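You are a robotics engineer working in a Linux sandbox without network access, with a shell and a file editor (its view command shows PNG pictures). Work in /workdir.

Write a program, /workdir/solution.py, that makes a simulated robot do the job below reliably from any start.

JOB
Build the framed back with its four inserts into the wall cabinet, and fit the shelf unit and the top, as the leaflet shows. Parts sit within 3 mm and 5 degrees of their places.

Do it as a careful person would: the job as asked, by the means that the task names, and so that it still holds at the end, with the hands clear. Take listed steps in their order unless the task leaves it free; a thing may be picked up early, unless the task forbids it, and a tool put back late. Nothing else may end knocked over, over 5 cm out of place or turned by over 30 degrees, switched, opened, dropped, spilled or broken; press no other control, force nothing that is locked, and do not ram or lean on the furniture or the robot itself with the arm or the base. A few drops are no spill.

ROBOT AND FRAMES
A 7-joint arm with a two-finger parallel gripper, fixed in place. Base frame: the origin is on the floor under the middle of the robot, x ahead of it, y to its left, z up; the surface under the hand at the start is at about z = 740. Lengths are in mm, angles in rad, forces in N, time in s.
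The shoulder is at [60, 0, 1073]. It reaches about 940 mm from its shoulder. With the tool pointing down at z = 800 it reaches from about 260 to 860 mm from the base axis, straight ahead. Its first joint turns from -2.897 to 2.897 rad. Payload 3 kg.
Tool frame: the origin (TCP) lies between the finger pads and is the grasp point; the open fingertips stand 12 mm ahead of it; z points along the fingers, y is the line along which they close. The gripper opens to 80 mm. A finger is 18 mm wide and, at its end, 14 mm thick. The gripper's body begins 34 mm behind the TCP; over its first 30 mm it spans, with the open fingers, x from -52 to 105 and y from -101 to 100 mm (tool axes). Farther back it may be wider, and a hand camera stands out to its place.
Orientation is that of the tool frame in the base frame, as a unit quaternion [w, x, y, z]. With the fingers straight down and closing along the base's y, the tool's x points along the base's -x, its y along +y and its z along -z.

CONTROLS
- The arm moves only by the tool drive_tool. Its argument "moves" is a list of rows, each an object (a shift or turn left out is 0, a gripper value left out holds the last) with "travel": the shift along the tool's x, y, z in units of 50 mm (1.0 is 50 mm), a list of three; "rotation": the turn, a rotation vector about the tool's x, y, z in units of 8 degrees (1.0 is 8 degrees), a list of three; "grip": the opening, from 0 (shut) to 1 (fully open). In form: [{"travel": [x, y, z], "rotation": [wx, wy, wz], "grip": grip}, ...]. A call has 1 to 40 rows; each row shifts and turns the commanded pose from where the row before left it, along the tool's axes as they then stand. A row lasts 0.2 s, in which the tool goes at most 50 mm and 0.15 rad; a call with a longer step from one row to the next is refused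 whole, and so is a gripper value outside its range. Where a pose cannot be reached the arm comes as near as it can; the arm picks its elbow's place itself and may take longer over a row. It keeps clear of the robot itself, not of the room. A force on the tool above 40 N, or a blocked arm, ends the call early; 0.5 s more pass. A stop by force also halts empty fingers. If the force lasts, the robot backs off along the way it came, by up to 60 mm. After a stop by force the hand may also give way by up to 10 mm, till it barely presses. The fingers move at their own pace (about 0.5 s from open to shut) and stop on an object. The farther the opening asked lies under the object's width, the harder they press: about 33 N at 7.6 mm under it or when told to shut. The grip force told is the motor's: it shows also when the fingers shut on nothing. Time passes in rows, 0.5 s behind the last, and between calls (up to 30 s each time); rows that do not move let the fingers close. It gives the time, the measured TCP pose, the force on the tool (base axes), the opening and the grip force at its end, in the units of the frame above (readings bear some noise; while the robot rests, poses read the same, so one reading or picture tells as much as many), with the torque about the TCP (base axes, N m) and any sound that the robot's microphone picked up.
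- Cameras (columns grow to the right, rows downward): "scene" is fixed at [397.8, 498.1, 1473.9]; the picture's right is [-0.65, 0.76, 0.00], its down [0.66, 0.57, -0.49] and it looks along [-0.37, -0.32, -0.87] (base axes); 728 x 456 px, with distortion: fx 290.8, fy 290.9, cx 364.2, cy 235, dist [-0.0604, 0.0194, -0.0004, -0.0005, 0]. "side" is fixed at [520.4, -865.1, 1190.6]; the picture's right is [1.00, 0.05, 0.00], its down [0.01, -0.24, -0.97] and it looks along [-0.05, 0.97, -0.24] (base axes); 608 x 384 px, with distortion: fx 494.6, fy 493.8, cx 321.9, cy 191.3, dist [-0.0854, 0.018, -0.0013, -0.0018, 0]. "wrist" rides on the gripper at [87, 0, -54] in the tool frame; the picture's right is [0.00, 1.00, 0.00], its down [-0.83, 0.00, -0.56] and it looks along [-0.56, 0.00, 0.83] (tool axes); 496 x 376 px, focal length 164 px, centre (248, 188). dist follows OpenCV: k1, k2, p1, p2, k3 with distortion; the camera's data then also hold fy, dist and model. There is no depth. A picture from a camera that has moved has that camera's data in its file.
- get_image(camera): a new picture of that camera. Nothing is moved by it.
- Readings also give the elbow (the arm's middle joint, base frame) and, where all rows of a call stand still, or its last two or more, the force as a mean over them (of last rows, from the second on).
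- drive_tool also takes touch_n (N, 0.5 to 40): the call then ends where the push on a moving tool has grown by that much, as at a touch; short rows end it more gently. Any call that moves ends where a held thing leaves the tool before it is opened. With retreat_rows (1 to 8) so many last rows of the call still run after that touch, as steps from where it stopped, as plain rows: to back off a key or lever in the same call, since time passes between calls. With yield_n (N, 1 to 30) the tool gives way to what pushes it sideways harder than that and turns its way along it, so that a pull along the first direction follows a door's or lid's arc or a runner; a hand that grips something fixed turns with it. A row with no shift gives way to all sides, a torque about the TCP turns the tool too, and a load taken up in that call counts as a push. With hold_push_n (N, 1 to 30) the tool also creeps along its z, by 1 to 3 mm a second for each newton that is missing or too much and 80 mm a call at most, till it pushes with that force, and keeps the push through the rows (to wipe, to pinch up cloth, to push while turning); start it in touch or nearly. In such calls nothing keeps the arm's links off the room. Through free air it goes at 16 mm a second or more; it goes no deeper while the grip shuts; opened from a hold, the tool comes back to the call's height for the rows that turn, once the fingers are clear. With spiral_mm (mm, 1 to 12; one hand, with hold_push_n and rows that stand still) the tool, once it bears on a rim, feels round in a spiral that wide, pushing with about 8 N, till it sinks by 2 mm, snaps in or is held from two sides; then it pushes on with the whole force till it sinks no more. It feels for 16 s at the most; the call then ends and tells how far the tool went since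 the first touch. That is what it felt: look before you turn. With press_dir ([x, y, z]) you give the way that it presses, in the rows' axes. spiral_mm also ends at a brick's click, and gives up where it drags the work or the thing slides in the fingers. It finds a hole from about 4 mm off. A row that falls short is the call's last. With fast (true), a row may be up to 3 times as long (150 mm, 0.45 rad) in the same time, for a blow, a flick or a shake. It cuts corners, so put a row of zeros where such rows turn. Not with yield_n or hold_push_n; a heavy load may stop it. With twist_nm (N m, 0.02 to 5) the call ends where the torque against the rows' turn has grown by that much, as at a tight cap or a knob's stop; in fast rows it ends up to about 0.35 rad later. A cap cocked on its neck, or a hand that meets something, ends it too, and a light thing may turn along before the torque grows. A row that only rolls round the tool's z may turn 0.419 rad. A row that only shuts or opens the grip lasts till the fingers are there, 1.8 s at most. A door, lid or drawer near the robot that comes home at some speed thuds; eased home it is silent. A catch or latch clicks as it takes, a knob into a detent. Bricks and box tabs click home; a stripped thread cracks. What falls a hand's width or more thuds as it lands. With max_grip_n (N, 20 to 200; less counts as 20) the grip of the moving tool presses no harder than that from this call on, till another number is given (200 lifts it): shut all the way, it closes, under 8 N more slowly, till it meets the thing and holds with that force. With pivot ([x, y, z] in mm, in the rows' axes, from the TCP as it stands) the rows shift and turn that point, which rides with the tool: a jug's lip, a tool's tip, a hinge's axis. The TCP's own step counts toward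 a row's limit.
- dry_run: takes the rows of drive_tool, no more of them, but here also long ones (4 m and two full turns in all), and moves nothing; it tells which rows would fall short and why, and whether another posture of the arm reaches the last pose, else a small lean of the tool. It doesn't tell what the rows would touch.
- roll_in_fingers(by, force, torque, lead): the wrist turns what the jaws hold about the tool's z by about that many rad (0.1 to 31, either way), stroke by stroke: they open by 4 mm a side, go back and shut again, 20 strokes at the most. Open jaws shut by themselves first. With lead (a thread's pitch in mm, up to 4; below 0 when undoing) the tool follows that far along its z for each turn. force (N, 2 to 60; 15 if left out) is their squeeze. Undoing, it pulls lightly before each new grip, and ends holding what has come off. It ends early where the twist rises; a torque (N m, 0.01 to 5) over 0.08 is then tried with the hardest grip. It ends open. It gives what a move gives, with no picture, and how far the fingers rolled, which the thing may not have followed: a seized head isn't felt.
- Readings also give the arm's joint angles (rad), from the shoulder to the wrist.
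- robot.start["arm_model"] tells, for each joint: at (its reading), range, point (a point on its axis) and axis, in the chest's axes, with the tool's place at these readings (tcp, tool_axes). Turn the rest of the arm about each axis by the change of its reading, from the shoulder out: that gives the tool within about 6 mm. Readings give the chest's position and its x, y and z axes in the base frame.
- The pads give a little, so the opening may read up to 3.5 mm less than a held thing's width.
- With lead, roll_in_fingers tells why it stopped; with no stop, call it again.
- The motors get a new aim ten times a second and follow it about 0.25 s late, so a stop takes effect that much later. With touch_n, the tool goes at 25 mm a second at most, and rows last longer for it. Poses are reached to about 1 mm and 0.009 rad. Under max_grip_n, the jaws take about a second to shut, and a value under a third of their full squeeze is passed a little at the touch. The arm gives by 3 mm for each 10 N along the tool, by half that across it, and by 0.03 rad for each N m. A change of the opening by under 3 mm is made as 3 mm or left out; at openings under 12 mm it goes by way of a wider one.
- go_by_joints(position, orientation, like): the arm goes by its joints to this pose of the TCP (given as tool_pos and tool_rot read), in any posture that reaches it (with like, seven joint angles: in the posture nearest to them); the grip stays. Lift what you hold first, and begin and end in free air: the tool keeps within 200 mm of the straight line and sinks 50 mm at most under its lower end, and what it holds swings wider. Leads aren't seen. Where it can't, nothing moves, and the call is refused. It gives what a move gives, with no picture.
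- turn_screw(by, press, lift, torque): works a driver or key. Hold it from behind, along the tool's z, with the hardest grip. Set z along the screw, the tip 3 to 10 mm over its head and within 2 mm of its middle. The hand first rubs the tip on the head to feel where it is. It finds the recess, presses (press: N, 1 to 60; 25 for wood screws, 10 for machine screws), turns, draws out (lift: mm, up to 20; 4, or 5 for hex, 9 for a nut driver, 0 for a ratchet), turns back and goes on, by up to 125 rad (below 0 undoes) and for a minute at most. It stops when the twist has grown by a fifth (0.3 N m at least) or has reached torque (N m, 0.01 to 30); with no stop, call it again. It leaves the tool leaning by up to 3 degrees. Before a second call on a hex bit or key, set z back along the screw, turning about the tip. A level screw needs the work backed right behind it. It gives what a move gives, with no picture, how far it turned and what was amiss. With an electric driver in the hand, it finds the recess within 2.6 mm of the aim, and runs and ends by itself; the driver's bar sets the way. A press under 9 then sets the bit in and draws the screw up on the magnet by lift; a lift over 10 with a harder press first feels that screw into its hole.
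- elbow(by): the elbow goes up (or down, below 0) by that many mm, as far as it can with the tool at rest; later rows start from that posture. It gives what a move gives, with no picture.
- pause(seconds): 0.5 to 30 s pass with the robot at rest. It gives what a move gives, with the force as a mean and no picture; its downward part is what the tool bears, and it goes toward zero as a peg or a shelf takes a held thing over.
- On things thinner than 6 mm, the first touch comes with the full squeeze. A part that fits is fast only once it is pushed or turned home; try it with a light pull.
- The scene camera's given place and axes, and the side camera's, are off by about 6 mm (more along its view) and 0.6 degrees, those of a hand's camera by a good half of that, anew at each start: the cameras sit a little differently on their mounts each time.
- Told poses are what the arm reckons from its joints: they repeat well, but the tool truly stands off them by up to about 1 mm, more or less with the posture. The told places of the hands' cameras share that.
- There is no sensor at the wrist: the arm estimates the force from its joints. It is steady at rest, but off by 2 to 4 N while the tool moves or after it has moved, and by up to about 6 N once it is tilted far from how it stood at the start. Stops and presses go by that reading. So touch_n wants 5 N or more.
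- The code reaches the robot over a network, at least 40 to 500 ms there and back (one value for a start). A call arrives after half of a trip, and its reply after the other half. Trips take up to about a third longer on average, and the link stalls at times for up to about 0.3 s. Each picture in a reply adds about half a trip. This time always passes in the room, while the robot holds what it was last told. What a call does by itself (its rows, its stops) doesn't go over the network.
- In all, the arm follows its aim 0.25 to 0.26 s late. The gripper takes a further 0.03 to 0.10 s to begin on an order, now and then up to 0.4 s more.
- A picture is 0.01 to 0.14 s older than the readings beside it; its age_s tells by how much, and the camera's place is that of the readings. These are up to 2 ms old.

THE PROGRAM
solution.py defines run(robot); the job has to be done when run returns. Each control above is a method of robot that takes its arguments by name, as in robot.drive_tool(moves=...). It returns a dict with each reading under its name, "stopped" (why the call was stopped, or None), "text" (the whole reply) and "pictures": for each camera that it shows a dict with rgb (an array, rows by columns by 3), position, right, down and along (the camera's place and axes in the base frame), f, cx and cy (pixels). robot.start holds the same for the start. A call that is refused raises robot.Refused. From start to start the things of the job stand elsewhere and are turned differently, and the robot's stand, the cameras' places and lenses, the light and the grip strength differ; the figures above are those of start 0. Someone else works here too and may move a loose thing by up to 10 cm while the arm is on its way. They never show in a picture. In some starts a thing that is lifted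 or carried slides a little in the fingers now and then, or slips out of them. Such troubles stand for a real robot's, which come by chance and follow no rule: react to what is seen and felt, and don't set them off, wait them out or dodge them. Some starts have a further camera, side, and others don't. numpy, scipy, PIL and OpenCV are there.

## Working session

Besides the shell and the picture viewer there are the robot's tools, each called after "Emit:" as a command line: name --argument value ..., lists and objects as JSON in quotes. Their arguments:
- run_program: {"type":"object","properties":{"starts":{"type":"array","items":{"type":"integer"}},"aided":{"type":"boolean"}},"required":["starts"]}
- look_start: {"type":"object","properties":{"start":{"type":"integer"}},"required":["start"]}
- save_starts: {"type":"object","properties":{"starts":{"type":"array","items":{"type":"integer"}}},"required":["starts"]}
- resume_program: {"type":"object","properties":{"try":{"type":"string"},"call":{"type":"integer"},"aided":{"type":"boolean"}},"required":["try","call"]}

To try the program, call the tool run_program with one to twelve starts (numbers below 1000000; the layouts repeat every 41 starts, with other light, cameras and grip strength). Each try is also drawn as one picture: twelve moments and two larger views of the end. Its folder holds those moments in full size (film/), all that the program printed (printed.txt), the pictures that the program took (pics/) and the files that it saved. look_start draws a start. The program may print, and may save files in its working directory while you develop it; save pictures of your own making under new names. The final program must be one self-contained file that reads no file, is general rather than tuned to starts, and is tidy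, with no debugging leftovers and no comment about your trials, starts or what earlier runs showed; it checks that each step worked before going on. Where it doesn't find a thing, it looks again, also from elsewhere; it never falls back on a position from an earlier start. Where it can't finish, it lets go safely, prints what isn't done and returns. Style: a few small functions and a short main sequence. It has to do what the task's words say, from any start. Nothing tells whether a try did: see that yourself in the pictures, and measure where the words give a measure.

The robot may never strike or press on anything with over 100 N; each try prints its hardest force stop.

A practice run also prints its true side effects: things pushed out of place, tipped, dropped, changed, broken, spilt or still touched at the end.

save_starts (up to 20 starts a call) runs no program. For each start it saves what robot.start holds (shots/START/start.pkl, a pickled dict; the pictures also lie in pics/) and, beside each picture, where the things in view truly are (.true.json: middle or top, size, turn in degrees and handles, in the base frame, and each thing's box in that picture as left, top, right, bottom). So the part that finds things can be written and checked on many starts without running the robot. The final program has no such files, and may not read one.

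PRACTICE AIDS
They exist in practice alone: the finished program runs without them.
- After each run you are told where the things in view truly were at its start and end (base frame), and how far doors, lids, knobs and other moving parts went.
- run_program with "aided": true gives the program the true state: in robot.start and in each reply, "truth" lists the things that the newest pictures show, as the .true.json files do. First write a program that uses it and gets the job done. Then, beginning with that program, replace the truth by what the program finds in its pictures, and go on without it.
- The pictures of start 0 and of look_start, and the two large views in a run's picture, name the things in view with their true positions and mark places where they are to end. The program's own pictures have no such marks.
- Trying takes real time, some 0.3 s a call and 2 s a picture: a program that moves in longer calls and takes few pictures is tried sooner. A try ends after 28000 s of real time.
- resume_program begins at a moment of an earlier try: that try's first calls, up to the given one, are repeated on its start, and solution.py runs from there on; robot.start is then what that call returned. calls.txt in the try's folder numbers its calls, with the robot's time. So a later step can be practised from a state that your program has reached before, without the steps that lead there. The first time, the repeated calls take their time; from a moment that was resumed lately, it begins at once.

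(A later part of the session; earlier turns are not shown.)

```bash
cd /workdir; cat src/e_planning.py src/f_handling.py
```

```text
# ---------------------------------------------------------------- planning

# Where the fingers may take a part: the thickness between them, the grip's frame, shifts along it and up from it.
GRIPS = {BOTTOM_RAIL: (12, pose(z=22), (0, 25, 50, 75, 100, 120, 136), (0, 3)),
         MID_RAIL: (12, pose(z=18), (0, 25, 50, 75, 95, 110), (0, 7)),
         TOP_RAIL: (12, pose(z=18), (0, 25, 50, 75, 100, 120, 136), (0, 7)),
         STILE: (12, pose(x=-5, z=143), (0, 7), (0, 6, 13)),
         MUNTIN: (12, pose(z=54), (0,), (0, 6)),
         INSERT: (4, pose(z=46), (0, 15, 30, 45), (0, 12)),
         SHELF: (10, pose(x=-67, z=88, rz=90), (0, 18, 32), (0, 4)),
         TOP: (12, pose(y=-46, z=28), (0, 25, 50, 75, 100), (0, 4))}
Hold = collections.namedtuple("Hold", "cost grasp width lean opening joints seat")


def ajar(width):
    """The opening at which the fingers just clear a part."""
    return max(width + 5, 13)


def standing_grasps(shape):
    width, frame, shifts, rises = GRIPS[shape]
    for x, z, turn, tilt in itertools.product({*shifts, *np.negative(shifts)}, rises, (0, 180), (0, -12, 12, -24, 24, -36, -48)):
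        cost = (x / (25 if shape is TOP else 35)) ** 2 + z / 4 + abs(tilt) / 12
        yield cost, frame @ pose(x, 0, z, rz=turn) @ DOWN @ pose(ry=tilt), width


def lying_grasps(shape, turn):
    """From above, or slanting so that the hand can give the part a quarter turn; the fingertips just clear the ground."""
    for heading in range(0, 360, 90):
        frame = inv(resting(shape, pose(rz=heading) @ turn))
        length, width, height = abs((shape.high - shape.low) @ frame[:3, :3])
        shifts = {0} | {side * (length / 2 - end) for side in (1, -1) for end in (8, 22, 45, 65) if end < length / 2}
        for x, tilt in itertools.product(shifts if width < 72 else (), (0, 20, 42, -48)):
            fingertip = 12 * np.cos(np.radians(tilt)) + 9 * np.sin(np.radians(abs(tilt)))
            z = max(height - 18, fingertip + height / 5)
            yield abs(x) / 40 + abs(tilt) / 20 - 5, frame @ pose(x, 0, z) @ DOWN @ pose(ry=tilt), width


@functools.cache
def grasps(shape, way):
    """Costs, tool poses in its frame and widths for taking a part that lies in one of the ways; the best first."""
    found = lying_grasps(shape, LIES[way]) if way else standing_grasps(shape)
    return sorted(((cost, grasp, width) for cost, grasp, width in found
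                   if gap(Thing(hand(round(ajar(width))), grasp), Thing(shape, np.eye(4))) > 2), key=lambda f: f[0])


def reach(tool, height, opening, scene, limit=np.inf):
    """Cost and posture for coming straight down to a pose from a height; no posture where the cost is over the limit."""
    def tightness(room):
        return max(0, 12 - room) / 3 + max(0, 3 - room) * 3 if room > 0 else np.inf

    base = tightness(hand_room(tool, opening, scene))
    best = (limit - base, None)
    for extra, joints in enumerate(postures(tool) if best[0] > 0 else ()):
        way = [joints]
        while len(way) < 3 and way[-1] is not None:
            way.append(solve(raised(tool, height * len(way) / 2), way[-1]))
        if way[-1] is not None:
            margin = np.minimum(way - JOINT_LOW, JOINT_HIGH - way).min()
            cost = extra + tightness(arm_room(joints, scene) - 3) + max(0, 0.2 - margin) * 20
            best = min(best, (cost, way[-1]), key=lambda b: b[0])
        if best[0] <= extra + 1:
            break
    return (np.inf, None) if best[1] is None else (base + best[0], best[1])


def descent(tool, height, arm, scene):
    """A posture from which the arm can come straight down to a pose."""
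    for things in (scene, []):
        if (joints := reach(tool, height, arm.opening, things)[1]) is not None:
            return joints
    raise Trouble("the place is out of reach")


def take(part, grasp, width, scene, limit):
    """The best way to close on a part with a grasp, or None; on the bench, the hand may be offset or lean sideways."""
    loose, best = not part.carrier and not lie(part.pose), None
    for y, roll in ((0, 0), (1.5, 0), (-1.5, 0), (0, 9), (0, -9), (0, 18), (0, -18))[:7 if loose else 1]:
        lean, opening, extra = pose(y=y, rx=roll), ajar(width) + abs(roll) / 2.2, abs(y) + abs(roll) / 1.5
        if extra < limit:
            cost, joints = reach(part.pose @ grasp @ lean, 90, opening, scene, limit - extra)
            if joints is not None:
                best, limit = Hold(cost + extra, grasp, width, lean, opening, joints, None), cost + extra
    return best


def spots(part, turn, scene):
    """Free places for a part that is turned so, the nearest first; at least its middle half lies on the bench."""
    to_bench, (low, high) = inv(first(FURNITURE, scene).pose), BENCH_AREA
    heading = (part.pose @ inv(LIES[lie(part.pose)]))[:, 0]
    here = pose(*part.middle[:2], BENCH, rz=np.degrees(np.arctan2(heading[1], heading[0])))
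    room = 12 if lie(part.pose) else min(8, *(gap(part, thing) - 1 for thing in scene))
    steps = (0, 35, -35, 70, -70, 110, -110, 160, -160, 220, -220)
    for x, y, yaw in sorted(itertools.product(steps, steps, (0, 25, -25, 90)), key=lambda m: norm(np.multiply(m, (1, 1, 2)))):
        spot = Thing(part.shape, here @ pose(x, y, rz=yaw) @ resting(part.shape, turn))
        points = apply(to_bench @ spot.pose, (part.shape.points + part.shape.middle) / 2)[:, :2]
        if ((low < points) & (points < high)).all() and all(gap(spot, thing, 13) > room for thing in scene):
            yield spot


def vacant(seats, scene):
    return [seat for seat in seats if all(norm(t.middle - seat.middle) > 35 for t in riders(seat.carrier, scene))]


def stands(part, scene):
    """Seats in a rack or on the bench in which a quarter turn stands a fallen part upright, or at least on end."""
    shape, way = part.shape, lie(part.pose)
    on_end = way == 1 or (way > 3 and shape not in POSTS)
    turns = LIES[2:4] if on_end else LIES[:1 + (shape in REVERSIBLE)]
    if shape in FLAT or (shape is MID_RAIL and on_end):
        rack = first(POST_RACK if shape in POSTS else INSERT_RACK, scene)
        sockets = [raised(place, 6 * (shape is MID_RAIL)) for kind, place in CONTENTS[rack.shape] if kind in (shape, INSERT)]
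        free = vacant([Thing(INSERT, place, rack) for place in sockets], scene)
        return [Thing(shape, socket.place @ resting(shape, turn), rack) for socket in free for turn in turns]
    return [spot for turn in turns for spot in itertools.islice(spots(part, turn, scene), 0, 40, 5)]


def choose_hold(part, seats, scene, limit):
    """The hold that best suits both where a part is and one of its seats, or None; a fallen part's seats are its stands."""
    best, turns = None, (0, 180)[:1 + (part.shape in SYMMETRIC)]
    seats = [Thing(seat.shape, seat.place @ pose(rz=turn), seat.carrier)
             for seat in (stands(part, scene) if lie(part.pose) else seats) for turn in turns]
    for cost, grasp, width in grasps(part.shape, lie(part.pose)):
        goals = [(seat, goal) for seat in seats if (goal := seat.pose @ grasp)[2, 2] < -0.6]
        hold = cost < limit and goals and take(part, grasp, width, scene, limit - cost)
        for seat, goal in goals if hold else ():
            blind = seat.carrier and ((seat.place @ grasp)[0, 0] * seat.place[0, 3] > 20 or goal[2, 0] > 0.6)
            total = cost + hold.cost + 8 * bool(blind) + 6 * bool(hold.lean[1, 2])
            height = 225 - seat.place[2, 3] if seat.carrier is scene[0] else 70
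            if total < limit and (total := total + reach(goal, height, ajar(width), scene, limit - total)[0]) < limit:
                best, limit = hold._replace(cost=total, seat=seat), total
    return best


def passable(part, hold, spot, height, scene):
    """Whether a held part can go straight to a spot at a height over the bench, and be let go there."""
    start, goal, joints = part.pose @ hold.grasp @ hold.lean, spot.pose @ hold.grasp, hold.joints
    room = min(5, *(gap(part, thing) - 1 for thing in scene))
    for tool in between(raised(start, height), raised(goal, height), 15, 6) + [goal, raised(goal, 80)]:
        joints, load = solve(tool, joints), Thing(part.shape, tool @ inv(hold.grasp))
        if (joints is None or arm_room(joints, scene) < 5 or hand_room(tool, hold.opening, scene) < 1
                or any(gap(load, thing, 6) < room for thing in scene)):
            return False
    return True


def choose_shift(part, seats, scene, later):
    """A hold, a spot and a height for shifting a part such that it can be taken to its seat in a later scene; or None."""
    holds = [hold._replace(cost=hold.cost + cost / 4) for cost, grasp, width in grasps(part.shape, lie(part.pose))
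             if (hold := take(part, grasp, width, scene, 20))]
    holds.sort(key=lambda hold: hold.cost)
    for spot in spots(part, LIES[lie(part.pose)], scene) if holds else ():
        if choose_hold(spot, seats, later, 12):
            for height, hold in itertools.product((0.5, 50, 130), holds[:12]):
                balanced = part.shape is not TOP or abs(hold.grasp[0, 3]) < 60
                if (height < 1 or balanced) and passable(part, hold, spot, height, scene):
                    return hold, spot, height
    return None


def choose_part(shape, seats, scene):
    """The loose part of a shape to go next and its hold, if it has a good one: a fallen one, or else the farthest."""
    parts = [t for t in scene if t.shape is shape and t.carrier is not scene[0]]
    parts.sort(key=lambda t: (not lie(t.pose), -norm(t.middle - SHOULDER)))
    for limit, part in itertools.product((15, 28) if shape in FLAT else (15,), parts):
        if hold := choose_hold(part, seats, without(part, scene), limit):
            return part, hold
    return parts[0], None


def overhead(joints):
    """The posture with the tool turned about the same way, but high up and well within reach."""
    tool = link_poses(joints)[-1]
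    radius = np.clip(norm((tool[:3, 3] - SHOULDER)[:2]), 380, 540)
    tool[:3, 3] = viewpoint(bearing(tool[:3, 3]), radius, 460)[:3, 3]
    return next((q for turn in (0, 25, -25, 50, -50) if (q := solve(tool @ pose(rz=turn), joints)) is not None), joints)


def room_along(arm, postures, scene):
    """How near arm, hand and load come to anything while they swing through some postures."""
    steps = [q for a, b in zip(postures, postures[1:]) for q in np.linspace(a, b, int(abs(b - a).max() / 0.06) + 1)]
    return min(min(arm_room(q, scene), hand_room(link_poses(q)[-1], arm.opening, scene, arm.load)) for q in steps)


def in_the_open(arm, joints, height, scene):
    """The posture raised straight up till it has room all round and is at least so high, as far as the arm reaches."""
    while link_poses(joints)[-1][2, 3] < BENCH + height or room_along(arm, [joints] * 2, scene) < 30:
        if (higher := solve(raised(link_poses(joints)[-1], 20), joints)) is None:
            break
        joints = higher
    return joints


def travel(arm, goal, scene):
    """Go to a posture: straight up out of a narrow place, by the joints through free air, and straight down."""
    room, route = 12, None
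    for height in (0, 300):
        start, end = (in_the_open(arm, joints, height, scene) for joints in (arm.joints, goal))
        for stops in ([], [end], [start], [start, end]):
            way = [start, *map(overhead, stops), end]
            if room < 26 and (here := room_along(arm, way, scene)) > room:
                room, route = here, way
    print("   travel", round(room), route and len(route), route and [round((link_poses(a)[-1] - link_poses(b)[-1])[2, 3]) for a, b in ((route[0], arm.joints), (route[-1], goal))])
    if not route or (route[0] is not arm.joints and arm.slide(link_poses(route[0])[-1], step=20)):
        raise Unreachable("the arm finds no free way")
    for joints in route[1:]:
        arm.swing(joints)
    if route[-1] is not goal and arm.slide(link_poses(goal)[-1], step=20, touch_n=15):
        raise Unreachable("the hand meets something on its way down")


# ---------------------------------------------------------------- picking up

def steer(arm, target, **options):
    """Bring the load, or else the tool, to a pose, making good what the moves before missed by."""
    held = arm.load.place if arm.load else np.eye(4)
    tool = pose(*arm.lag) @ target @ inv(held)
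    stopped = arm.slide(tool, step=np.clip(norm((tool - arm.aim)[:3, 3]) / 4, 1.5, 6), **options)
    if not stopped:
        arm.lag = (arm.lag + 0.6 * (target - arm.pose @ held)[:3, 3]).clip(-1, 1) * (1, 1, 0)
    return stopped


def sight(part, views, scene, sigma):
    """Fit a part that waits. One in a rack is seen edge-on, so the rack and its neighbours tell where it is."""
    if part.carrier:
        fit(part.carrier, views, scene, np.multiply(sigma, 0.6), carried=riders(part.carrier, scene))
        return fit(Thing(part.shape, part.pose), views, without(part, scene), (0.2, 0.5, 0.2, 0.5, 0.1, 0.3))
    return fit(part, views, scene, sigma)


def look_at(arm, point, heading, scene):
    """A close view of a point from one side, as a list that is empty if the hand has no room there."""
    for height in (100, 170, 250):
        if (joints := reach(pose(*point, rz=heading) @ pose(-70, 0, height) @ DOWN, 0, arm.opening, scene, 3)[1]) is not None:
            with contextlib.suppress(Unreachable):
                travel(arm, joints, scene)
                return [arm.look()]
    return []


def falls(thing, home, views, radius):
    """Guesses at where a thing is now: standing on the bench, lying there or on something low, or askew in its rack."""
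    shape = thing.shape
    rests = [] if shape in FLAT else [pose(z=BENCH)]
    if shape in (*RAILS, *FLAT):
        turns = (LIES[4], LIES[2]) if shape in POSTS else (LIES[4], LIES[1]) if shape in (BOTTOM_RAIL, TOP_RAIL) else (LIES[4],)
        rests += [raised(resting(shape, turn), BENCH + z) for turn in turns for z in (0, 14)]
    guesses = [guess for rest in rests for guess in candidates(shape, rest, views, thing.middle, radius)]
    if home.carrier and shape is INSERT:
        guesses += [(0.55, home.pose @ pose(x, 0, 7, ry=-6 * np.sign(x))) for x in (-32, -16, 16, 32)]
    return guesses


def find_again(arm, thing, scene):
    """Look for a thing around the place where it was, and then from farther off; one that has fallen is measured closely."""
    azimuth, radius, views = bearing(thing.middle), min(norm((thing.middle - SHOULDER)[:2]), 660), []
    home = Thing(thing.shape, thing.place, thing.carrier)
    for turn, height, search in ((0, 320, 220), (20, 400, 350), (45, 400, 700)):
        for side in (-1, 0, 1):
            for joints in itertools.islice(postures(viewpoint(azimuth - side * turn, radius, height, 70 * side)), 1):
                with contextlib.suppress(Unreachable):
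                    travel(arm, joints, scene)
                    views.append(arm.look())
        if sight(thing, views, scene, RESTING) > 0.7:
            return
        if locate(thing, falls(thing, home, views, search), views, scene, 1.05):
            print("! found again", thing.name, offset(home.pose, thing.pose), thing.pose[2, :3])
            if not lie(thing.pose) and thing.shape not in FLAT:
                return
            close = [view for heading in (0, 90, 180, 270) for view in look_at(arm, thing.middle, azimuth + heading, scene)]
            if locate(thing, [(0.55, thing.pose)], views[-3:] + close, scene, 1.1):
                print("! measured", thing.name, offset(home.pose, thing.pose), thing.pose[2, :3])
                thing.carrier, thing.pose = None if lie(thing.pose) else home.carrier, thing.pose
                return
            thing.place, thing.carrier = home.place, home.carrier
    raise Trouble(f"the {thing.name} is not found")


def strayed(view, scene):
    """The things that stand free on the bench and are not where this view should show them."""
    shown = [t for t in scene if t.shape in (CARCASS, TOP, SHELF, *RAILS) and not t.carrier and in_sight(t, view, scene)]
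    scores = [fit(Thing(t.shape, t.pose), [view], without(t, scene), (1.5, 1.5, 0.7, 0.15, 0.15, 0.5)) for t in shown]
    print("   watch", [(t.name, round(float(s), 2)) for t, s in zip(shown, scores)])
    return [t for t, score in zip(shown, scores) if score < 0.3]


def seize(arm, part, hold, scene):
    """Close the fingers on a part and return True, or else find anew what was not in its place."""
    arm.grip(hold.opening)
    travel(arm, hold.joints, scene)
    arm.lag[:], views = 0, [arm.look()]
    before = part.pose
    score, lost = sight(part, views, scene, RESTING), strayed(views[0], scene)
    print("   far fit %.2f" % score, offset(before, part.pose))
    if score > 0.5 and not lost and not arm.slide(raised(part.pose @ hold.grasp @ hold.lean, 40), step=10, touch_n=15):
        views.append(arm.look())
        before = part.pose
        sight(part, views, scene, (1, 1, 0.7, 0.15, 0.15, 0.5))
        score = fit(Thing(part.shape, part.pose), views[1:], without(part, scene), (0.3, 0.5, 0.3, 0.3, 0.1, 0.3))
        print("   near fit %.2f" % score, offset(before, part.pose))
        if score > 0.3 and not steer(arm, part.pose @ hold.grasp @ hold.lean, touch_n=15):
            arm.grip(0)
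            missed = offset(part.pose @ hold.grasp @ hold.lean, arm.pose)
            print("   gripped", arm.opening, missed)
            if -2.5 < arm.opening - hold.width < 2.5 + 12 * abs(hold.lean[1, 2]):
                arm.load, arm.home = part, Thing(part.shape, part.place, part.carrier)
                part.place, part.carrier = inv(hold.grasp @ pose(missed[0], 0, missed[2], ry=missed[4])), arm
                scene.remove(part)
                return True
            arm.grip(hold.opening)
    arm.slide(link_poses(hold.joints)[-1])
    for thing in lost or [part]:
        find_again(arm, thing, scene)
    return False


def release(arm, seat, scene):
    """Open the fingers and draw them off upward, leaving the load in a seat."""
    part, arm.load = arm.load, None
    arm.grip(ajar(arm.opening))
    part.place, part.carrier = seat.place, seat.carrier
    scene.append(part)
    arm.slide(raised(arm.pose, 30), step=10)
    arm.slide(raised(arm.aim, 50))


def shift(arm, part, plan, scene):
    """Drag or carry a part to another spot on the bench."""
    hold, spot, height = plan
    print("   shift", part.name, round(hold.cost, 1), offset(DOWN, hold.grasp), offset(np.eye(4), hold.lean), offset(part.pose, spot.pose), height)
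    if seize(arm, part, hold, scene):
        goal = raised(spot.pose, np.clip(part.middle[2] - spot.middle[2], -1, 1)) @ inv(part.place)
        arm.slide(raised(arm.aim, height), step=10)
        arm.slide(raised(goal, height), raised(goal, -1 * (height > 1)), step=6, touch_n=12)
        release(arm, Thing(part.shape, part.pose), scene)


def fetch(arm, shape, seats, scene):
    """Pick up a part of a shape, after shifting it if it lies badly; returns the seat that the hold suits."""
    for _ in range(6):
        part, hold = choose_part(shape, seats, scene)
        others = without(part, scene)
        if not hold and not part.carrier and (plan := choose_shift(part, seats, others, others)):
            shift(arm, part, plan, scene)
            continue
        hold = hold or choose_hold(part, seats, others, 28)
        if not hold:
            break
        print("   hold", part.name, round(hold.cost, 1), offset(DOWN, hold.grasp), offset(np.eye(4), hold.lean))
        if seize(arm, part, hold, scene):
            if arm.slide(raised(arm.aim, 30), step=10, touch_n=20):
                print("! stuck")
            arm.slide(raised(arm.aim, 60))
            for thing in (part, arm.home, hold.seat) if lie(hold.seat.pose) == 1 else ():
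                thing.place = thing.place @ resting(shape, LIES[1])         # the same either way up
            return hold.seat
    raise Trouble(f"the {NAMES[shape]} cannot be picked up")
```

```bash
cd /workdir; cat src/g_placing.py src/h_main.py
```

```text
# ---------------------------------------------------------------- fitting in

BACK = -46                          # the middle plane of the framed back, in the carcass's frame
FRAME = [(BOTTOM_RAIL, [pose(0, BACK, 7)]),
         (STILE, [pose(-132, BACK, 26, rz=180), pose(132, BACK, 26)])]
FILLING = [(MUNTIN, [pose(0, BACK, 26)]),
           (INSERT, [pose(-65.5, BACK, 31), pose(65.5, BACK, 31)]),
           (MID_RAIL, [pose(0, BACK, 95)]),
           (SHELF, [pose(67, 6.2, 10)]),
           (MUNTIN, [pose(0, BACK, 112)]),
           (INSERT, [pose(-65.5, BACK, 117), pose(65.5, BACK, 117)]),
           (TOP_RAIL, [pose(0, BACK, 181)]),
           (TOP, [pose(0, 0, 205)])]
NUDGES = (0, 0), (0, -0.9), (0, 0.7), (1, -0.4), (-1, -0.4), (0, -1.7), (2.5, 0), (-2.5, 0)


def refit(thing, view, scene, tight, loose, frame=None):
    """Fit a thing that has probably stayed put; the loose fit counts only where it is clearly a better one."""
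    moved, others = Thing(thing.shape, thing.pose), without(thing, scene)
    before = thing.pose
    score, moved_score = fit(thing, [view], others, tight, frame), fit(moved, [view], others, loose, frame)
    F = pose(*thing.middle) if frame is None else frame
    print("   fit %s %.2f" % (thing.name, score), offset(F, thing.pose @ inv(before) @ F), "%.2f" % moved_score, offset(F, moved.pose @ inv(before) @ F))
    if moved_score > score + 0.04:
        thing.pose = moved.pose
    return max(score, moved_score)


def edge_on(load):
    """Whether a load is held by its faces, so that the camera lies in its plane."""
    return abs(load.place[1, 1]) > 0.9


def track_load(load, view, scene):
    """Bring the load's place in the hand up to date."""
    pads = load.pose @ pose(*inv(load.place)[:3, 3])
    if load.shape in FLAT and edge_on(load):
        before = load.place
        score = fit(load, [view], scene, (0.01, 0.5, 0.01, 0.3, 0.01, 0.3), pads)
        print("   held %.2f" % score, offset(before, load.place))
    elif load.shape in RAILS and edge_on(load):
        refit(load, view, scene, (0.01, 0.5, 0.2, 0.3, 0.1, 0.3), (0.01, 0.5, 5, 0.3, 2.5, 0.3), pads)
    else:
        refit(load, view, scene, (0.7, 0.7, 0.7, 0.7, 0.7, 0.3), (1.5, 1.5, 5, 3, 3, 0.5), pose(*pads[:3, 3]))


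def observe(arm, seat, scene, *earlier, slide=0, pivot=0):
    """Take a picture and update the load and what its seat is in; a flat load may have slid or pivoted by so much."""
    view, base, screens = arm.look(), seat.carrier, scene + [arm.load]
    if pivot and arm.load.shape in FLAT and edge_on(arm.load):
        arm.load.place = slipped(arm.load, [*earlier, view], scene, slide, pivot)
    track_load(arm.load, view, scene)
    view.as_expected = (not base or not in_sight(base, view, screens)
                        or refit(base, view, screens, (0.6, 0.6, 0.4, 0.01, 0.01, 0.15), (3, 3, 0.6, 0.01, 0.01, 1)) > 0.45)
    return view


def origin(seat):
    """The frame at a seat that has the axes of what the seat is in."""
    return (seat.carrier.pose if seat.carrier else np.eye(4)) @ pose(*seat.place[:3, 3])


def misplaced(part, seat):
    """How far a part is off a seat."""
    return offset(origin(seat), part.pose @ inv(seat.pose) @ origin(seat))


def at(z, x=0, y=0, rx=0, ry=0, rz=0):
    """A point on the way in, as an offset from the seat."""
    return np.array([x, y, z, rx, ry, rz], float)


def in_cabinet(thing):
    return bool(thing.carrier) and thing.carrier.shape is CARCASS


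def gate(height, to, x=0, y=0):
    """A leg past a narrow place at a height, with two halts before it for the arm to settle."""
    return [at(z, x, y) for z in (height + 7, height + 4, to)]


def legs(seat):
    """The way into a seat, as lists of points; the first leg only leads to the start."""
    shape, out, stiles = seat.shape, np.sign(seat.place[0, 3]), 181 - seat.place[2, 3]
    if not in_cabinet(seat):
        return [[at(26)], gate(11, -3)]
    if shape in (BOTTOM_RAIL, TOP_RAIL):    # in from behind, one end first
        return [[at(15, -2, -22, rz=3)], [at(15, -2, -10, rz=3), at(15, 1.5, -10, rz=3), at(15, 1.5, -4), at(15, 0.5, 0.5)],
                [at(14), at(2 + 4 * (shape is TOP_RAIL))], [at(-3)]]
    if shape is STILE:                      # into the groove, then along it to the mortise
        return [[at(26, -3 * out)], gate(11, 7, -3 * out), [at(7, out), at(-3, out / 2)]]
    if shape is MID_RAIL:
        return [[at(106, -2.5, -4.7, -30, 3)], [at(55)], gate(11, -3)]
    if shape is INSERT and stiles > 100:    # into the stile's groove, then outward past the muntin's tenon
        return [[at(167, -2 * out)], gate(150, 145, -2 * out), [at(90, out)] + gate(75, 70, out), [at(59, out)], gate(6, -3)]
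    if shape is INSERT:
        return [[at(92, out / 2)], gate(75, 70, out / 2), [at(59, out / 2)], gate(6, -3)]
    if shape is SHELF:
        return [[at(24, -4)], gate(4, -3)]
    return [[at(26)], gate(11 if shape is MUNTIN else 8, -3)]


def waypoint(seat, point):
    """A part's pose at a point of its way in. The back can tip backward, so its parts keep a little to the front."""
    return origin(seat) @ pose(*point + at(0, y=0.15 * (seat.place[1, 3] == BACK))) @ inv(origin(seat)) @ seat.pose


def height_left(load, seat):
    """How far the highest point of the load's lower side is above its seat."""
    corners = list(itertools.product(*np.c_[load.shape.low, load.shape.high]))
    now, seated = (apply(inv(origin(seat)) @ thing.pose, corners)[:, 2] for thing in (load, seat))
    return (now - seated)[seated < seated.min() + 1].max()


def jiggle(arm, seat):
    """Work the load to and fro under a light push."""
    shifts = [(0, 0), (0, -1.4), (1.8, -0.5), (0, 1), (-1.8, -0.5), (0, -1.4), (0, 0.8), (0, 0)]
    arm.slide(*[pose(*origin(seat)[:3, :3] @ (x, y, -2)) @ arm.aim for x, y in shifts], step=1.5)


def follow(arm, leg, nudge, seat):
    """Take the load along a leg of its way in, up to where it meets something; returns whether it felt resistance."""
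    for point in leg:
        for attempt in range(2):
            stopped = steer(arm, waypoint(seat, point + nudge), touch_n=8)
            off = misplaced(arm.load, seat)
            print("   at", point + nudge, off, "STOP" if stopped else "")
            if not stopped or off[2] < point[2] + 2:
                break
            if off[2] < 1.3 or off[2] > 13 or attempt:
                return True
            jiggle(arm, seat)
    return off[2] > point[2] + 0.7


def thread(arm, seat, scene):
    """Work the middle rail between the stiles: one end first, and leaning so that its tenons' corners find the grooves."""
    for y in (0, -1.2, 0.8, -2.4):
        for z, x, tilt in ((106, -2.5, 3), (90.3, -2.5, 3), (90.3, 1.3, 3), (84.3, 1.3, 0), (75, 0.3, 0)):
            steer(arm, waypoint(seat, at(z, x, y - 4.7, -30, tilt)), touch_n=6)
        landed = misplaced(arm.load, seat)[2]
        for point in (at(-0.3, 0, -3.2, -30), at(-1.5, 0, -2, -30), at(-6.5, 0, 0.6), at(-8.5, 0, 0.2)):
            steer(arm, waypoint(seat, point + at(landed, 0, y)), touch_n=12)
        observe(arm, seat, scene)
        print("   thread %.1f" % landed, misplaced(arm.load, seat), "left %.1f" % height_left(arm.load, seat))
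        if height_left(arm.load, seat) < 76.5:
            return True
        print("   RETRY")
        arm.slide(raised(arm.aim, 25), step=8)
    return False


def approach(arm, seat, start, scene):
    """Bring the load to the start of its way in, measuring it and the carcass as it comes down.

    The top would hide the carcass, so it comes down before it.
    """
    height = max(40, 240 - seat.place[2, 3] - start[2]) if in_cabinet(seat) else 25
    for _ in range(3):
        joints = descent(waypoint(seat, start) @ inv(arm.load.place), height + 20, arm, scene)
        aside = solve(pose(*130 * scene[0].pose[:3, 1]) @ link_poses(joints)[-1], joints)
        travel(arm, aside if seat.shape is TOP and in_cabinet(seat) and aside is not None else joints, scene)
        view = arm.look()
        arm.slide(raised(arm.aim, -20))
        view = observe(arm, seat, scene, view, slide=26, pivot=12)
        if view.as_expected or not in_cabinet(seat):
            arm.lag[:] = 0
            arm.slide(*[waypoint(seat, start + at(z)) @ inv(arm.load.place) for z in (height, 0)], step=25, touch_n=10)
            return observe(arm, seat, scene, view, slide=10, pivot=5)
        find_again(arm, scene[0], scene)
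    raise Trouble("the carcass is not seen from above")


def insert(arm, seat, scene):
    """Take the load into its seat; where it is held up, back off and try a little to the side. Returns whether it is in."""
    way = legs(seat)
    approach(arm, seat, way[0][0], scene)
    if seat.shape is MID_RAIL and in_cabinet(seat) and not thread(arm, seat, scene):
        return False
    for leg in way[1:]:
        goal = leg[-1][2]
        for nudge in NUDGES:
            resisted = follow(arm, leg, at(0, *nudge), seat)
            observe(arm, seat, scene, slide=0.5, pivot=7 * (resisted and arm.load.shape is INSERT and goal > 0))
            left = height_left(arm.load, seat)
            print("   end", misplaced(arm.load, seat), "left %.1f" % left)
            if left < max(0, goal) + 2.3:
                break
            print("   RETRY")
            arm.slide(raised(arm.aim, 8))
            ahead = [point for point in leg if point[2] < left]
            leg = gate(left, 0, *ahead[0][:2])[:2] + ahead
        else:
            return False
    return True


def inspect(arm, part, scene):
    """Look at the cabinet from before or behind, from up to four places; returns whether a part is seen in its seat."""
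    carcass, choices = scene[0], []
    for heading, pitch in itertools.product((-90, -60, -120, 90, 60, 120)[:3 if part.shape is SHELF else 6], (-30, -10)):
        tool = carcass.pose @ pose(part.place[0, 3] / 2, BACK, 270, rz=heading) @ pose(x=-90, ry=pitch) @ DOWN
        cost, joints = reach(tool, 0, arm.opening, scene)
        if joints is not None:
            choices.append((cost + (pitch + 30) / 5 + abs(abs(heading) - 90) / 15 + abs(joints - arm.joints).max(), joints))
    for _, joints in sorted(choices, key=lambda choice: choice[0])[:4]:
        with contextlib.suppress(Unreachable):
            travel(arm, joints, scene)
            view, known = arm.look(), carcass.pose
            fit(carcass, [view], scene, (3, 3, 1, 0.01, 0.01, 0.7))
            twin = Thing(part.shape, part.pose)
            score = fit(twin, [view], without(part, scene), (0.6, 0.6, 0.6, 0.3, 0.3, 0.2))
            print("   seen %.2f" % score, misplaced(twin, part), offset(known, carcass.pose))
            miss, carcass.pose = norm(twin.middle - part.middle), known
            if score > (0.2 if part.shape is INSERT else 0.4) and miss < 3:
                return True
    return False


def put_back(arm, scene):
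    """Come down with the load to where it was taken from, or near there, and let go."""
    arm.slide(raised(arm.aim, max(0, BENCH + 250 - arm.load.pose[2, 3])), step=15)
    home = arm.home
    for seat in itertools.chain([home], () if home.carrier else spots(home, LIES[lie(home.pose)], scene)):
        if reach(seat.pose @ inv(arm.load.place), 90, arm.opening, scene)[1] is not None:
            if not insert(arm, seat, scene):
                arm.slide(raised(arm.aim, -20), step=5, touch_n=8)
            return release(arm, seat, scene)
    raise Trouble(f"there is no place to put the {arm.load.name} down")


def recover(arm, scene):
    """Find the part that has slipped out of the fingers: at its old place or under the hand."""
    part, arm.load = arm.load, None
    print("! dropped", part.name, "at", part.middle, "home", arm.home.middle)
    if norm((part.middle - arm.home.middle)[:2]) < 60:
        part.place, part.carrier = arm.home.place, arm.home.carrier
    else:
        part.place, part.carrier = raised(part.pose, BENCH - part.middle[2]), None
    scene.append(part)
    arm.slide(raised(arm.pose, 60))
    find_again(arm, part, scene)


def install(arm, shape, seats, scene):
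    """Put a part of a shape into one of the seats. A fallen one is stood up first; one that does not go in is taken anew."""
    for _ in range(7):
        try:
            seat = fetch(arm, shape, seats, scene)
            part = arm.load
            if not insert(arm, seat, scene):
                print("! put back")
                put_back(arm, scene)
                continue
            release(arm, seat, scene)
        except Dropped:
            recover(arm, scene)
            continue
        if in_cabinet(seat):
            if inspect(arm, part, scene):
                return
            raise Trouble(f"the {part.name} is not seen in its place")
        print("! stood up", part.name, lie(part.pose))
    raise Trouble(f"the {NAMES[shape]} does not go in")


# ---------------------------------------------------------------- the job

def open_seats(shape, places, scene):
    return vacant([Thing(shape, place, scene[0]) for place in places], scene)


def make_room(arm, steps, scene):
    """Shift in good time the parts that the hand could not get at later."""
    later = list(scene)
    for seat in [seat for shape, places in steps for seat in open_seats(shape, places, scene)]:
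        part, hold = choose_part(seat.shape, [seat], later)
        later.remove(part)
        if not hold and not part.carrier and (plan := choose_shift(part, [seat], without(part, scene), later)):
            try:
                shift(arm, part, plan, scene)
            except Dropped:
                recover(arm, scene)
        later.append(seat)


def build(arm, steps, scene):
    for shape, places in steps:
        while seats := open_seats(shape, places, scene):
            install(arm, shape, seats, scene)


def give_up(arm, scene, trouble):
    """Put down what the hand holds, lift the hand clear and tell what is left to do."""
    with contextlib.suppress(Trouble, arm.robot.Refused):
        if arm.load:
            put_back(arm, scene)
        arm.slide(raised(arm.pose, 60), step=15)
    left = [NAMES[shape] for shape, places in FRAME + FILLING for _ in (open_seats(shape, places, scene) if scene else places)]
    print(f"Not done, as {trouble}. Still to fit: {', '.join(left) or 'nothing'}.")


def run(robot):
    arm, scene = Arm(robot), []
    try:
        survey(arm, scene)
        build(arm, FRAME, scene)
        make_room(arm, FILLING, scene)
        build(arm, FILLING, scene)
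    except (Trouble, robot.Refused) as trouble:
        give_up(arm, scene, trouble)
```

```bash
cd /workdir; cat dev/wrapper.py dev/rec.py dev/ed.py dev/t14.py dev/t51.py dev/brief.sh dev/show.sh; sed -n 1,80p dev/dv.py
```

```text
import sys; sys.path.insert(0,'/workdir/dev')
import rec, sol, numpy as np, os
RESUME=None      # state file
STOP=99          # number of parts after which to end
DROPS=lambda start: {}   # step -> 'low' or 'swing': practice drops
class Stop(Exception): pass
def main(robot):
    install,survey,fetch,state=sol.install,sol.survey,sol.fetch,[]
    start=int(os.getcwd().split('start')[-1]); drops=DROPS(start); dice=np.random.default_rng(start)
    def logged(arm,shape,seats,scene):
        n=len(sol.riders(scene[0],scene))
        rec.save(robot,arm,scene)
        if n>=STOP: raise Stop
        print('STEP',n,sol.NAMES[shape]); install(arm,shape,seats,scene)
    def begin(arm,scene):
        state[:]=arm,scene
        if RESUME: scene[:]=rec.restore(arm,RESUME)[0]; arm.aim=arm.pose
        else: survey(arm,scene)
    def clumsy(arm,shape,seats,scene):
        seat=fetch(arm,shape,seats,scene); kind=drops.pop(len(sol.riders(scene[0],scene)),None)
        if kind:
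            print('! practice drop',kind)
            if kind=='low': arm.slide(sol.pose(*arm.aim[:3,0]*dice.uniform(-14,14))@sol.raised(arm.aim,dice.uniform(-30,0))@sol.pose(rx=dice.uniform(-2,2)),step=10)
            else:
                way=(seat.middle-arm.load.middle)*dice.uniform(0.1,0.45); arm.slide(sol.raised(arm.aim,130),step=30)
                arm.slide(sol.pose(way[0],way[1])@sol.raised(arm.aim,0)@sol.pose(rx=dice.uniform(-6,6)),step=30)
            load,arm.load=arm.load,None; arm.grip(40); arm.grip(0); arm.load=load; raise sol.Dropped()
        return seat
    sol.install,sol.survey,sol.fetch=logged,begin,clumsy
    try: sol.run(robot); rec.save(robot,*state); print('! end')
    except Stop: print('! stopped')
    finally: sol.install,sol.survey,sol.fetch=install,survey,fetch
def run(robot): rec.wrap(main,robot)
"""Dev wrapper: records every call and reply."""
import os; os.environ['OMP_NUM_THREADS']='1'
import sys,pickle,time,traceback,numpy as np
np.set_printoptions(suppress=True,precision=2,linewidth=170)
class Rec:
    def __init__(s,robot):
        s.robot=robot; s.start=robot.start; s.Refused=robot.Refused; s.f=open('calls.pkl','wb'); s.n=0; s.t0=time.time(); s.wait=0
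        pickle.dump(('start',{},dict(robot.start)),s.f)
    def __getattr__(s,name):
        def call(**kw):
            t=time.time(); s.n+=1
            try: r=getattr(s.robot,name)(**kw)
            except s.Refused as e:
                pickle.dump((name,kw,str(e)),s.f); print(f'  #{s.n} {name} REFUSED',e); raise
            s.wait+=time.time()-t
            pickle.dump((name,kw,dict(r)),s.f); s.f.flush()
            if name not in('get_image','pause'):
                print(f"""  #{s.n} {name[:5]} t={r.get('clock')} p={r.get('tool_pos')} F={r.get("wrist_force")} T={r.get("torque")} w={r.get('gripper_width')} {(r.get('stopped') or '')[:60]}""")
            elif name=='get_image': print(f'  #{s.n} picture')
            return r
        return call
def wrap(fn,robot):
    out=sys.stdout; sys.stdout=open('log.txt','w',buffering=1); r=Rec(robot)
    try: fn(r)
    except Exception: traceback.print_exc(file=sys.stdout); print(traceback.format_exc()[-300:],file=out)
    print('real %.0f s, waiting %.0f s, %d calls'%(time.time()-r.t0,r.wait,r.n))
    sys.stdout=out
    print(''.join(l for l in open('log.txt') if l.startswith(('!','real','Not done')))[-600:])
def load(d):
    L=[]
    with open(d+'/calls.pkl','rb') as f:
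        while True:
            try: L.append(pickle.load(f))
            except EOFError: return L
def save(robot,arm,scene,**extra):
    """state for resume_program, by call number"""
    idx=lambda c: None if c is None else 'arm' if c is arm else scene.index(c)
    one=lambda t: t and (t.name,t.place,idx(t.carrier))
    pickle.dump(dict(v=2,mount=arm.mount,aim=arm.aim,load=one(arm.load),home=one(arm.home),scene=[one(t) for t in scene],extra=extra),open(f'state{robot.n}.pkl','wb'))
    print('== state',robot.n)
def restore(arm,path):
    import sol
    SH={v:k for k,v in sol.NAMES.items()}
    S=pickle.load(open(path,'rb')); arm.mount[:]=S['mount']; arm.aim=S['aim']
    if 'v' not in S:
        scene=[sol.Thing(SH[n],T) for n,T,d in S['scene']]
        for t,(n,T,d) in zip(scene,S['scene']):
            if d.get('seat') is not None: t.carrier,t.place=scene[0],d['seat']
            elif t.shape in sol.FLAT:
                t.carrier=[r for r in scene if r.shape is (sol.INSERT_RACK if t.shape is sol.INSERT else sol.POST_RACK)][0]; t.pose=T
                t.place=min((p for s,p in sol.CONTENTS[t.carrier.shape]),key=lambda p:np.linalg.norm((p-t.place)[:3,3]))
        return scene,S['extra']
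    scene=[sol.Thing(SH[n],T) for n,T,c in S['scene']]
    car=lambda c: None if c is None else arm if c=='arm' else scene[c]
    for t,(n,T,c) in zip(scene,S['scene']): t.carrier=car(c)
    arm.load,arm.home=[x and sol.Thing(SH[x[0]],x[1],car(x[2])) for x in (S['load'],S['home'])]
    return scene,S['extra']
import re
def sub(f,a,b):
    s=open(f).read(); assert s.count(a)==1,(f,a,s.count(a)); open(f,'w').write(s.replace(a,b))
def func(f,name,new):
    s=open(f).read(); m=re.search(r'^def %s\(.*?(?=^\S|\Z)'%name,s,re.S|re.M); assert m,name
    open(f,'w').write(s[:m.start()]+(new.strip('\n')+'\n\n\n' if new else '')+s[m.end():])
from dv import *
import io,contextlib
SH={v:k for k,v in NAMES.items()}
def scene_of(st):
    sc=[Thing(SH[n],T) for n,T in pickle.load(open(f'/workdir/tmp/scene{st}.pkl','rb'))]
    for t in sc:
        if t.shape in FLAT:
            T=t.pose; t.carrier=[r for r in sc if r.shape is (INSERT_RACK if t.shape is INSERT else POST_RACK)][0]; t.pose=T
    return sc+[Thing(FURNITURE,first(POST_RACK,sc).pose)]
def fake_shift(arm,part,plan,scene):
    global out
    out+=' [%s%s%d,%d,%d%s]'%(part.name[0]+part.name[-1],'D' if plan[2]<1 else 'C',*offset(part.pose,plan[1].pose)[[0,1,5]].round(),'r' if abs(plan[0].lean[1,2])>.01 else ''); part.pose=plan[1].pose
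sol.shift=fake_shift
if __name__=='__main__':
  for st in map(int,sys.argv[1:]):
    if not os.path.exists(f'/workdir/tmp/scene{st}.pkl'): continue
    scene=scene_of(st); out=f'{st:2d}:'; t0=time.time()
    for sh,seats in FRAME+FILLING:
      for _ in seats:
        fr=open_seats(sh,seats,scene)
        if len(riders(scene[0],scene))==3: make_room(None,FILLING,scene); out+=' |'
        part,h=choose_part(sh,fr,scene); o=without(part,scene); seat=fr[0]
        if not h and not part.carrier and (p:=choose_shift(part,fr,o,o)): fake_shift(None,part,p,scene); part,h=choose_part(sh,fr,scene)
        h=h or choose_hold(part,fr,o,28)
        if h: seat=h.seat; out+=' %2.0f%s'%(h.cost,'r' if abs(h.lean[1,2])>.01 else 'y' if h.lean[1,3] else '')
        else: out+=' ---'
        part.carrier,part.place=scene[0],seat.place
    print(out,'%.0fs'%(time.time()-t0),flush=True)
from top import *
run='028_start52'; ids=step_pics(run,5); a,sc=state(run,ids[-1]+12)
part=first(MID_RAIL,sc); o=without(part,sc); seats=open_seats(MID_RAIL,FILLING[2][1],sc)
hs=sorted([(round(h.cost,1),round(c,1),offset(DOWN,g).round(),offset(np.eye(4),h.lean).round()) for c,g,w in grasps(MID_RAIL,0) if (h:=take(part,g,w,o,60))],key=lambda h:h[0])
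print(len(hs)); [print(h) for h in hs[:8]]
h=choose_hold(part,seats,o,80); print(h and h.cost)
print(part.pose[2,3])
part.place[2,3]=BENCH+.3
h=choose_hold(part,seats,o,80); print(h and (h.cost,offset(DOWN,h.grasp),offset(np.eye(4),h.lean)))
sheet([plan_view(sc,s=.45)]+[plan_view(scene_of(s),s=.45) for s in (35,37)],[52,35,37],3)
#!/bin/sh
# one line per step
for r in "$@"; do echo "== $r"; awk '
/^STEP/ {if(l)print l; l=$2" "$3}
/^   hold/ {match($0,/[0-9.]+ \[/); l=l" c"substr($0,RSTART,RLENGTH-2)}
/^   shift/ {l=l" SHIFT "$2}
/RETRY/ {l=l" R"h}
/^   end/ {h=$NF}
/STOP/ {split($0,a,"["); split(a[3],b," "); if(b[3]+0>1.3) l=l" s"int(b[3])}
/^   slip/ {if($NF+0>=0.08) {x=$0; gsub(/ +/," ",x); l=l x}}
/^   travel/ {if($2<22) l=l" T"$2}
/^   seen/ {l=l" | "$2}
/^!|^Not done|Traceback|REFUSED/ {x=$0; gsub(/  +/," ",x); l=l" "x}
END {print l}' /workdir/runs/$r/log.txt; done
#!/bin/sh
cat /workdir/runs/$1/log.txt | grep -v '#.*w=[0-9.]* $' | grep -v '#.*picture' | sed 's/p=\[[^]]*\]//; s/ T=\[[^]]*\]//; s/  */ /g; s/the force on the tool changed.*/touch/'
import os; os.environ['OMP_NUM_THREADS']='1'; os.environ['OPENBLAS_NUM_THREADS']='1'
import sys; sys.path.insert(0,'/workdir/dev')
from sol import *
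import sol, time, pickle, glob
from sheet import sheet, V
np.set_printoptions(suppress=True,precision=2,linewidth=170)
def pp(T): return np.r_[T[:3,3],Rotation.from_matrix(T[:3,:3]).as_euler('xyz',degrees=True)]
def draw(v,things,scene=None,z=2,box=None,col=(0,255,0)):
    im=cv2.resize(v.image.clip(0,255).astype('u1'),None,fx=z,fy=z,interpolation=cv2.INTER_CUBIC)
    for t in things:
        if t.pose is None: continue
        u=Edges(v,t,things if scene is None else scene,np.eye(4)).pixels
        for p in u: cv2.circle(im,(int((p[0]+.5)*z*16-8),int((p[1]+.5)*z*16-8)),8,col,-1,cv2.LINE_AA,4)
    return im[:310*z] if box is None else im[box[1]*z:box[3]*z,box[0]*z:box[2]*z]

import rec
def views_of(d,mount=None,idx=False):
    L=rec.load(glob.glob('/workdir/runs/'+d)[0]); out={}; mount=MOUNT.copy() if mount is None else mount
    for n,(name,kw,r) in enumerate(L):
        if isinstance(r,str): continue
        if name=='get_image' and kw['camera']=='wrist': out[n]=View(r['pictures']['wrist'],last['tool_pos'],last['gripper_width'],mount)
        elif 'tool_pos' in r: last=r
    return out if idx else list(out.values())
def step_pics(run,step):
    """call numbers of the pictures in a step"""
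    out=[];on=False
    for l in open(f'/workdir/runs/{run}/log.txt'):
        if l.startswith('STEP'): on=int(l.split()[1])==step
        if on and l.strip().endswith('picture'): out.append(int(l.split()[0][1:]))
    return out
class A_: 
    def __init__(s): s.mount=MOUNT.copy()
def state(run,n=None):
    fs=sorted(glob.glob(f'/workdir/runs/{run}/state*.pkl'),key=lambda f:int(f.split('state')[-1][:-4]))
    if n is not None: fs=[f for f in fs if int(f.split('state')[-1][:-4])<=n]
    a=A_(); sc,ex=rec.restore(a,fs[-1]); return a,sc
def pics(run,step,which=None):
    a,sc=state(run); vs=views_of(run,a.mount,True); ids=step_pics(run,step)
    return [vs[i] for i in (ids if which is None else [ids[k] for k in which])]
```

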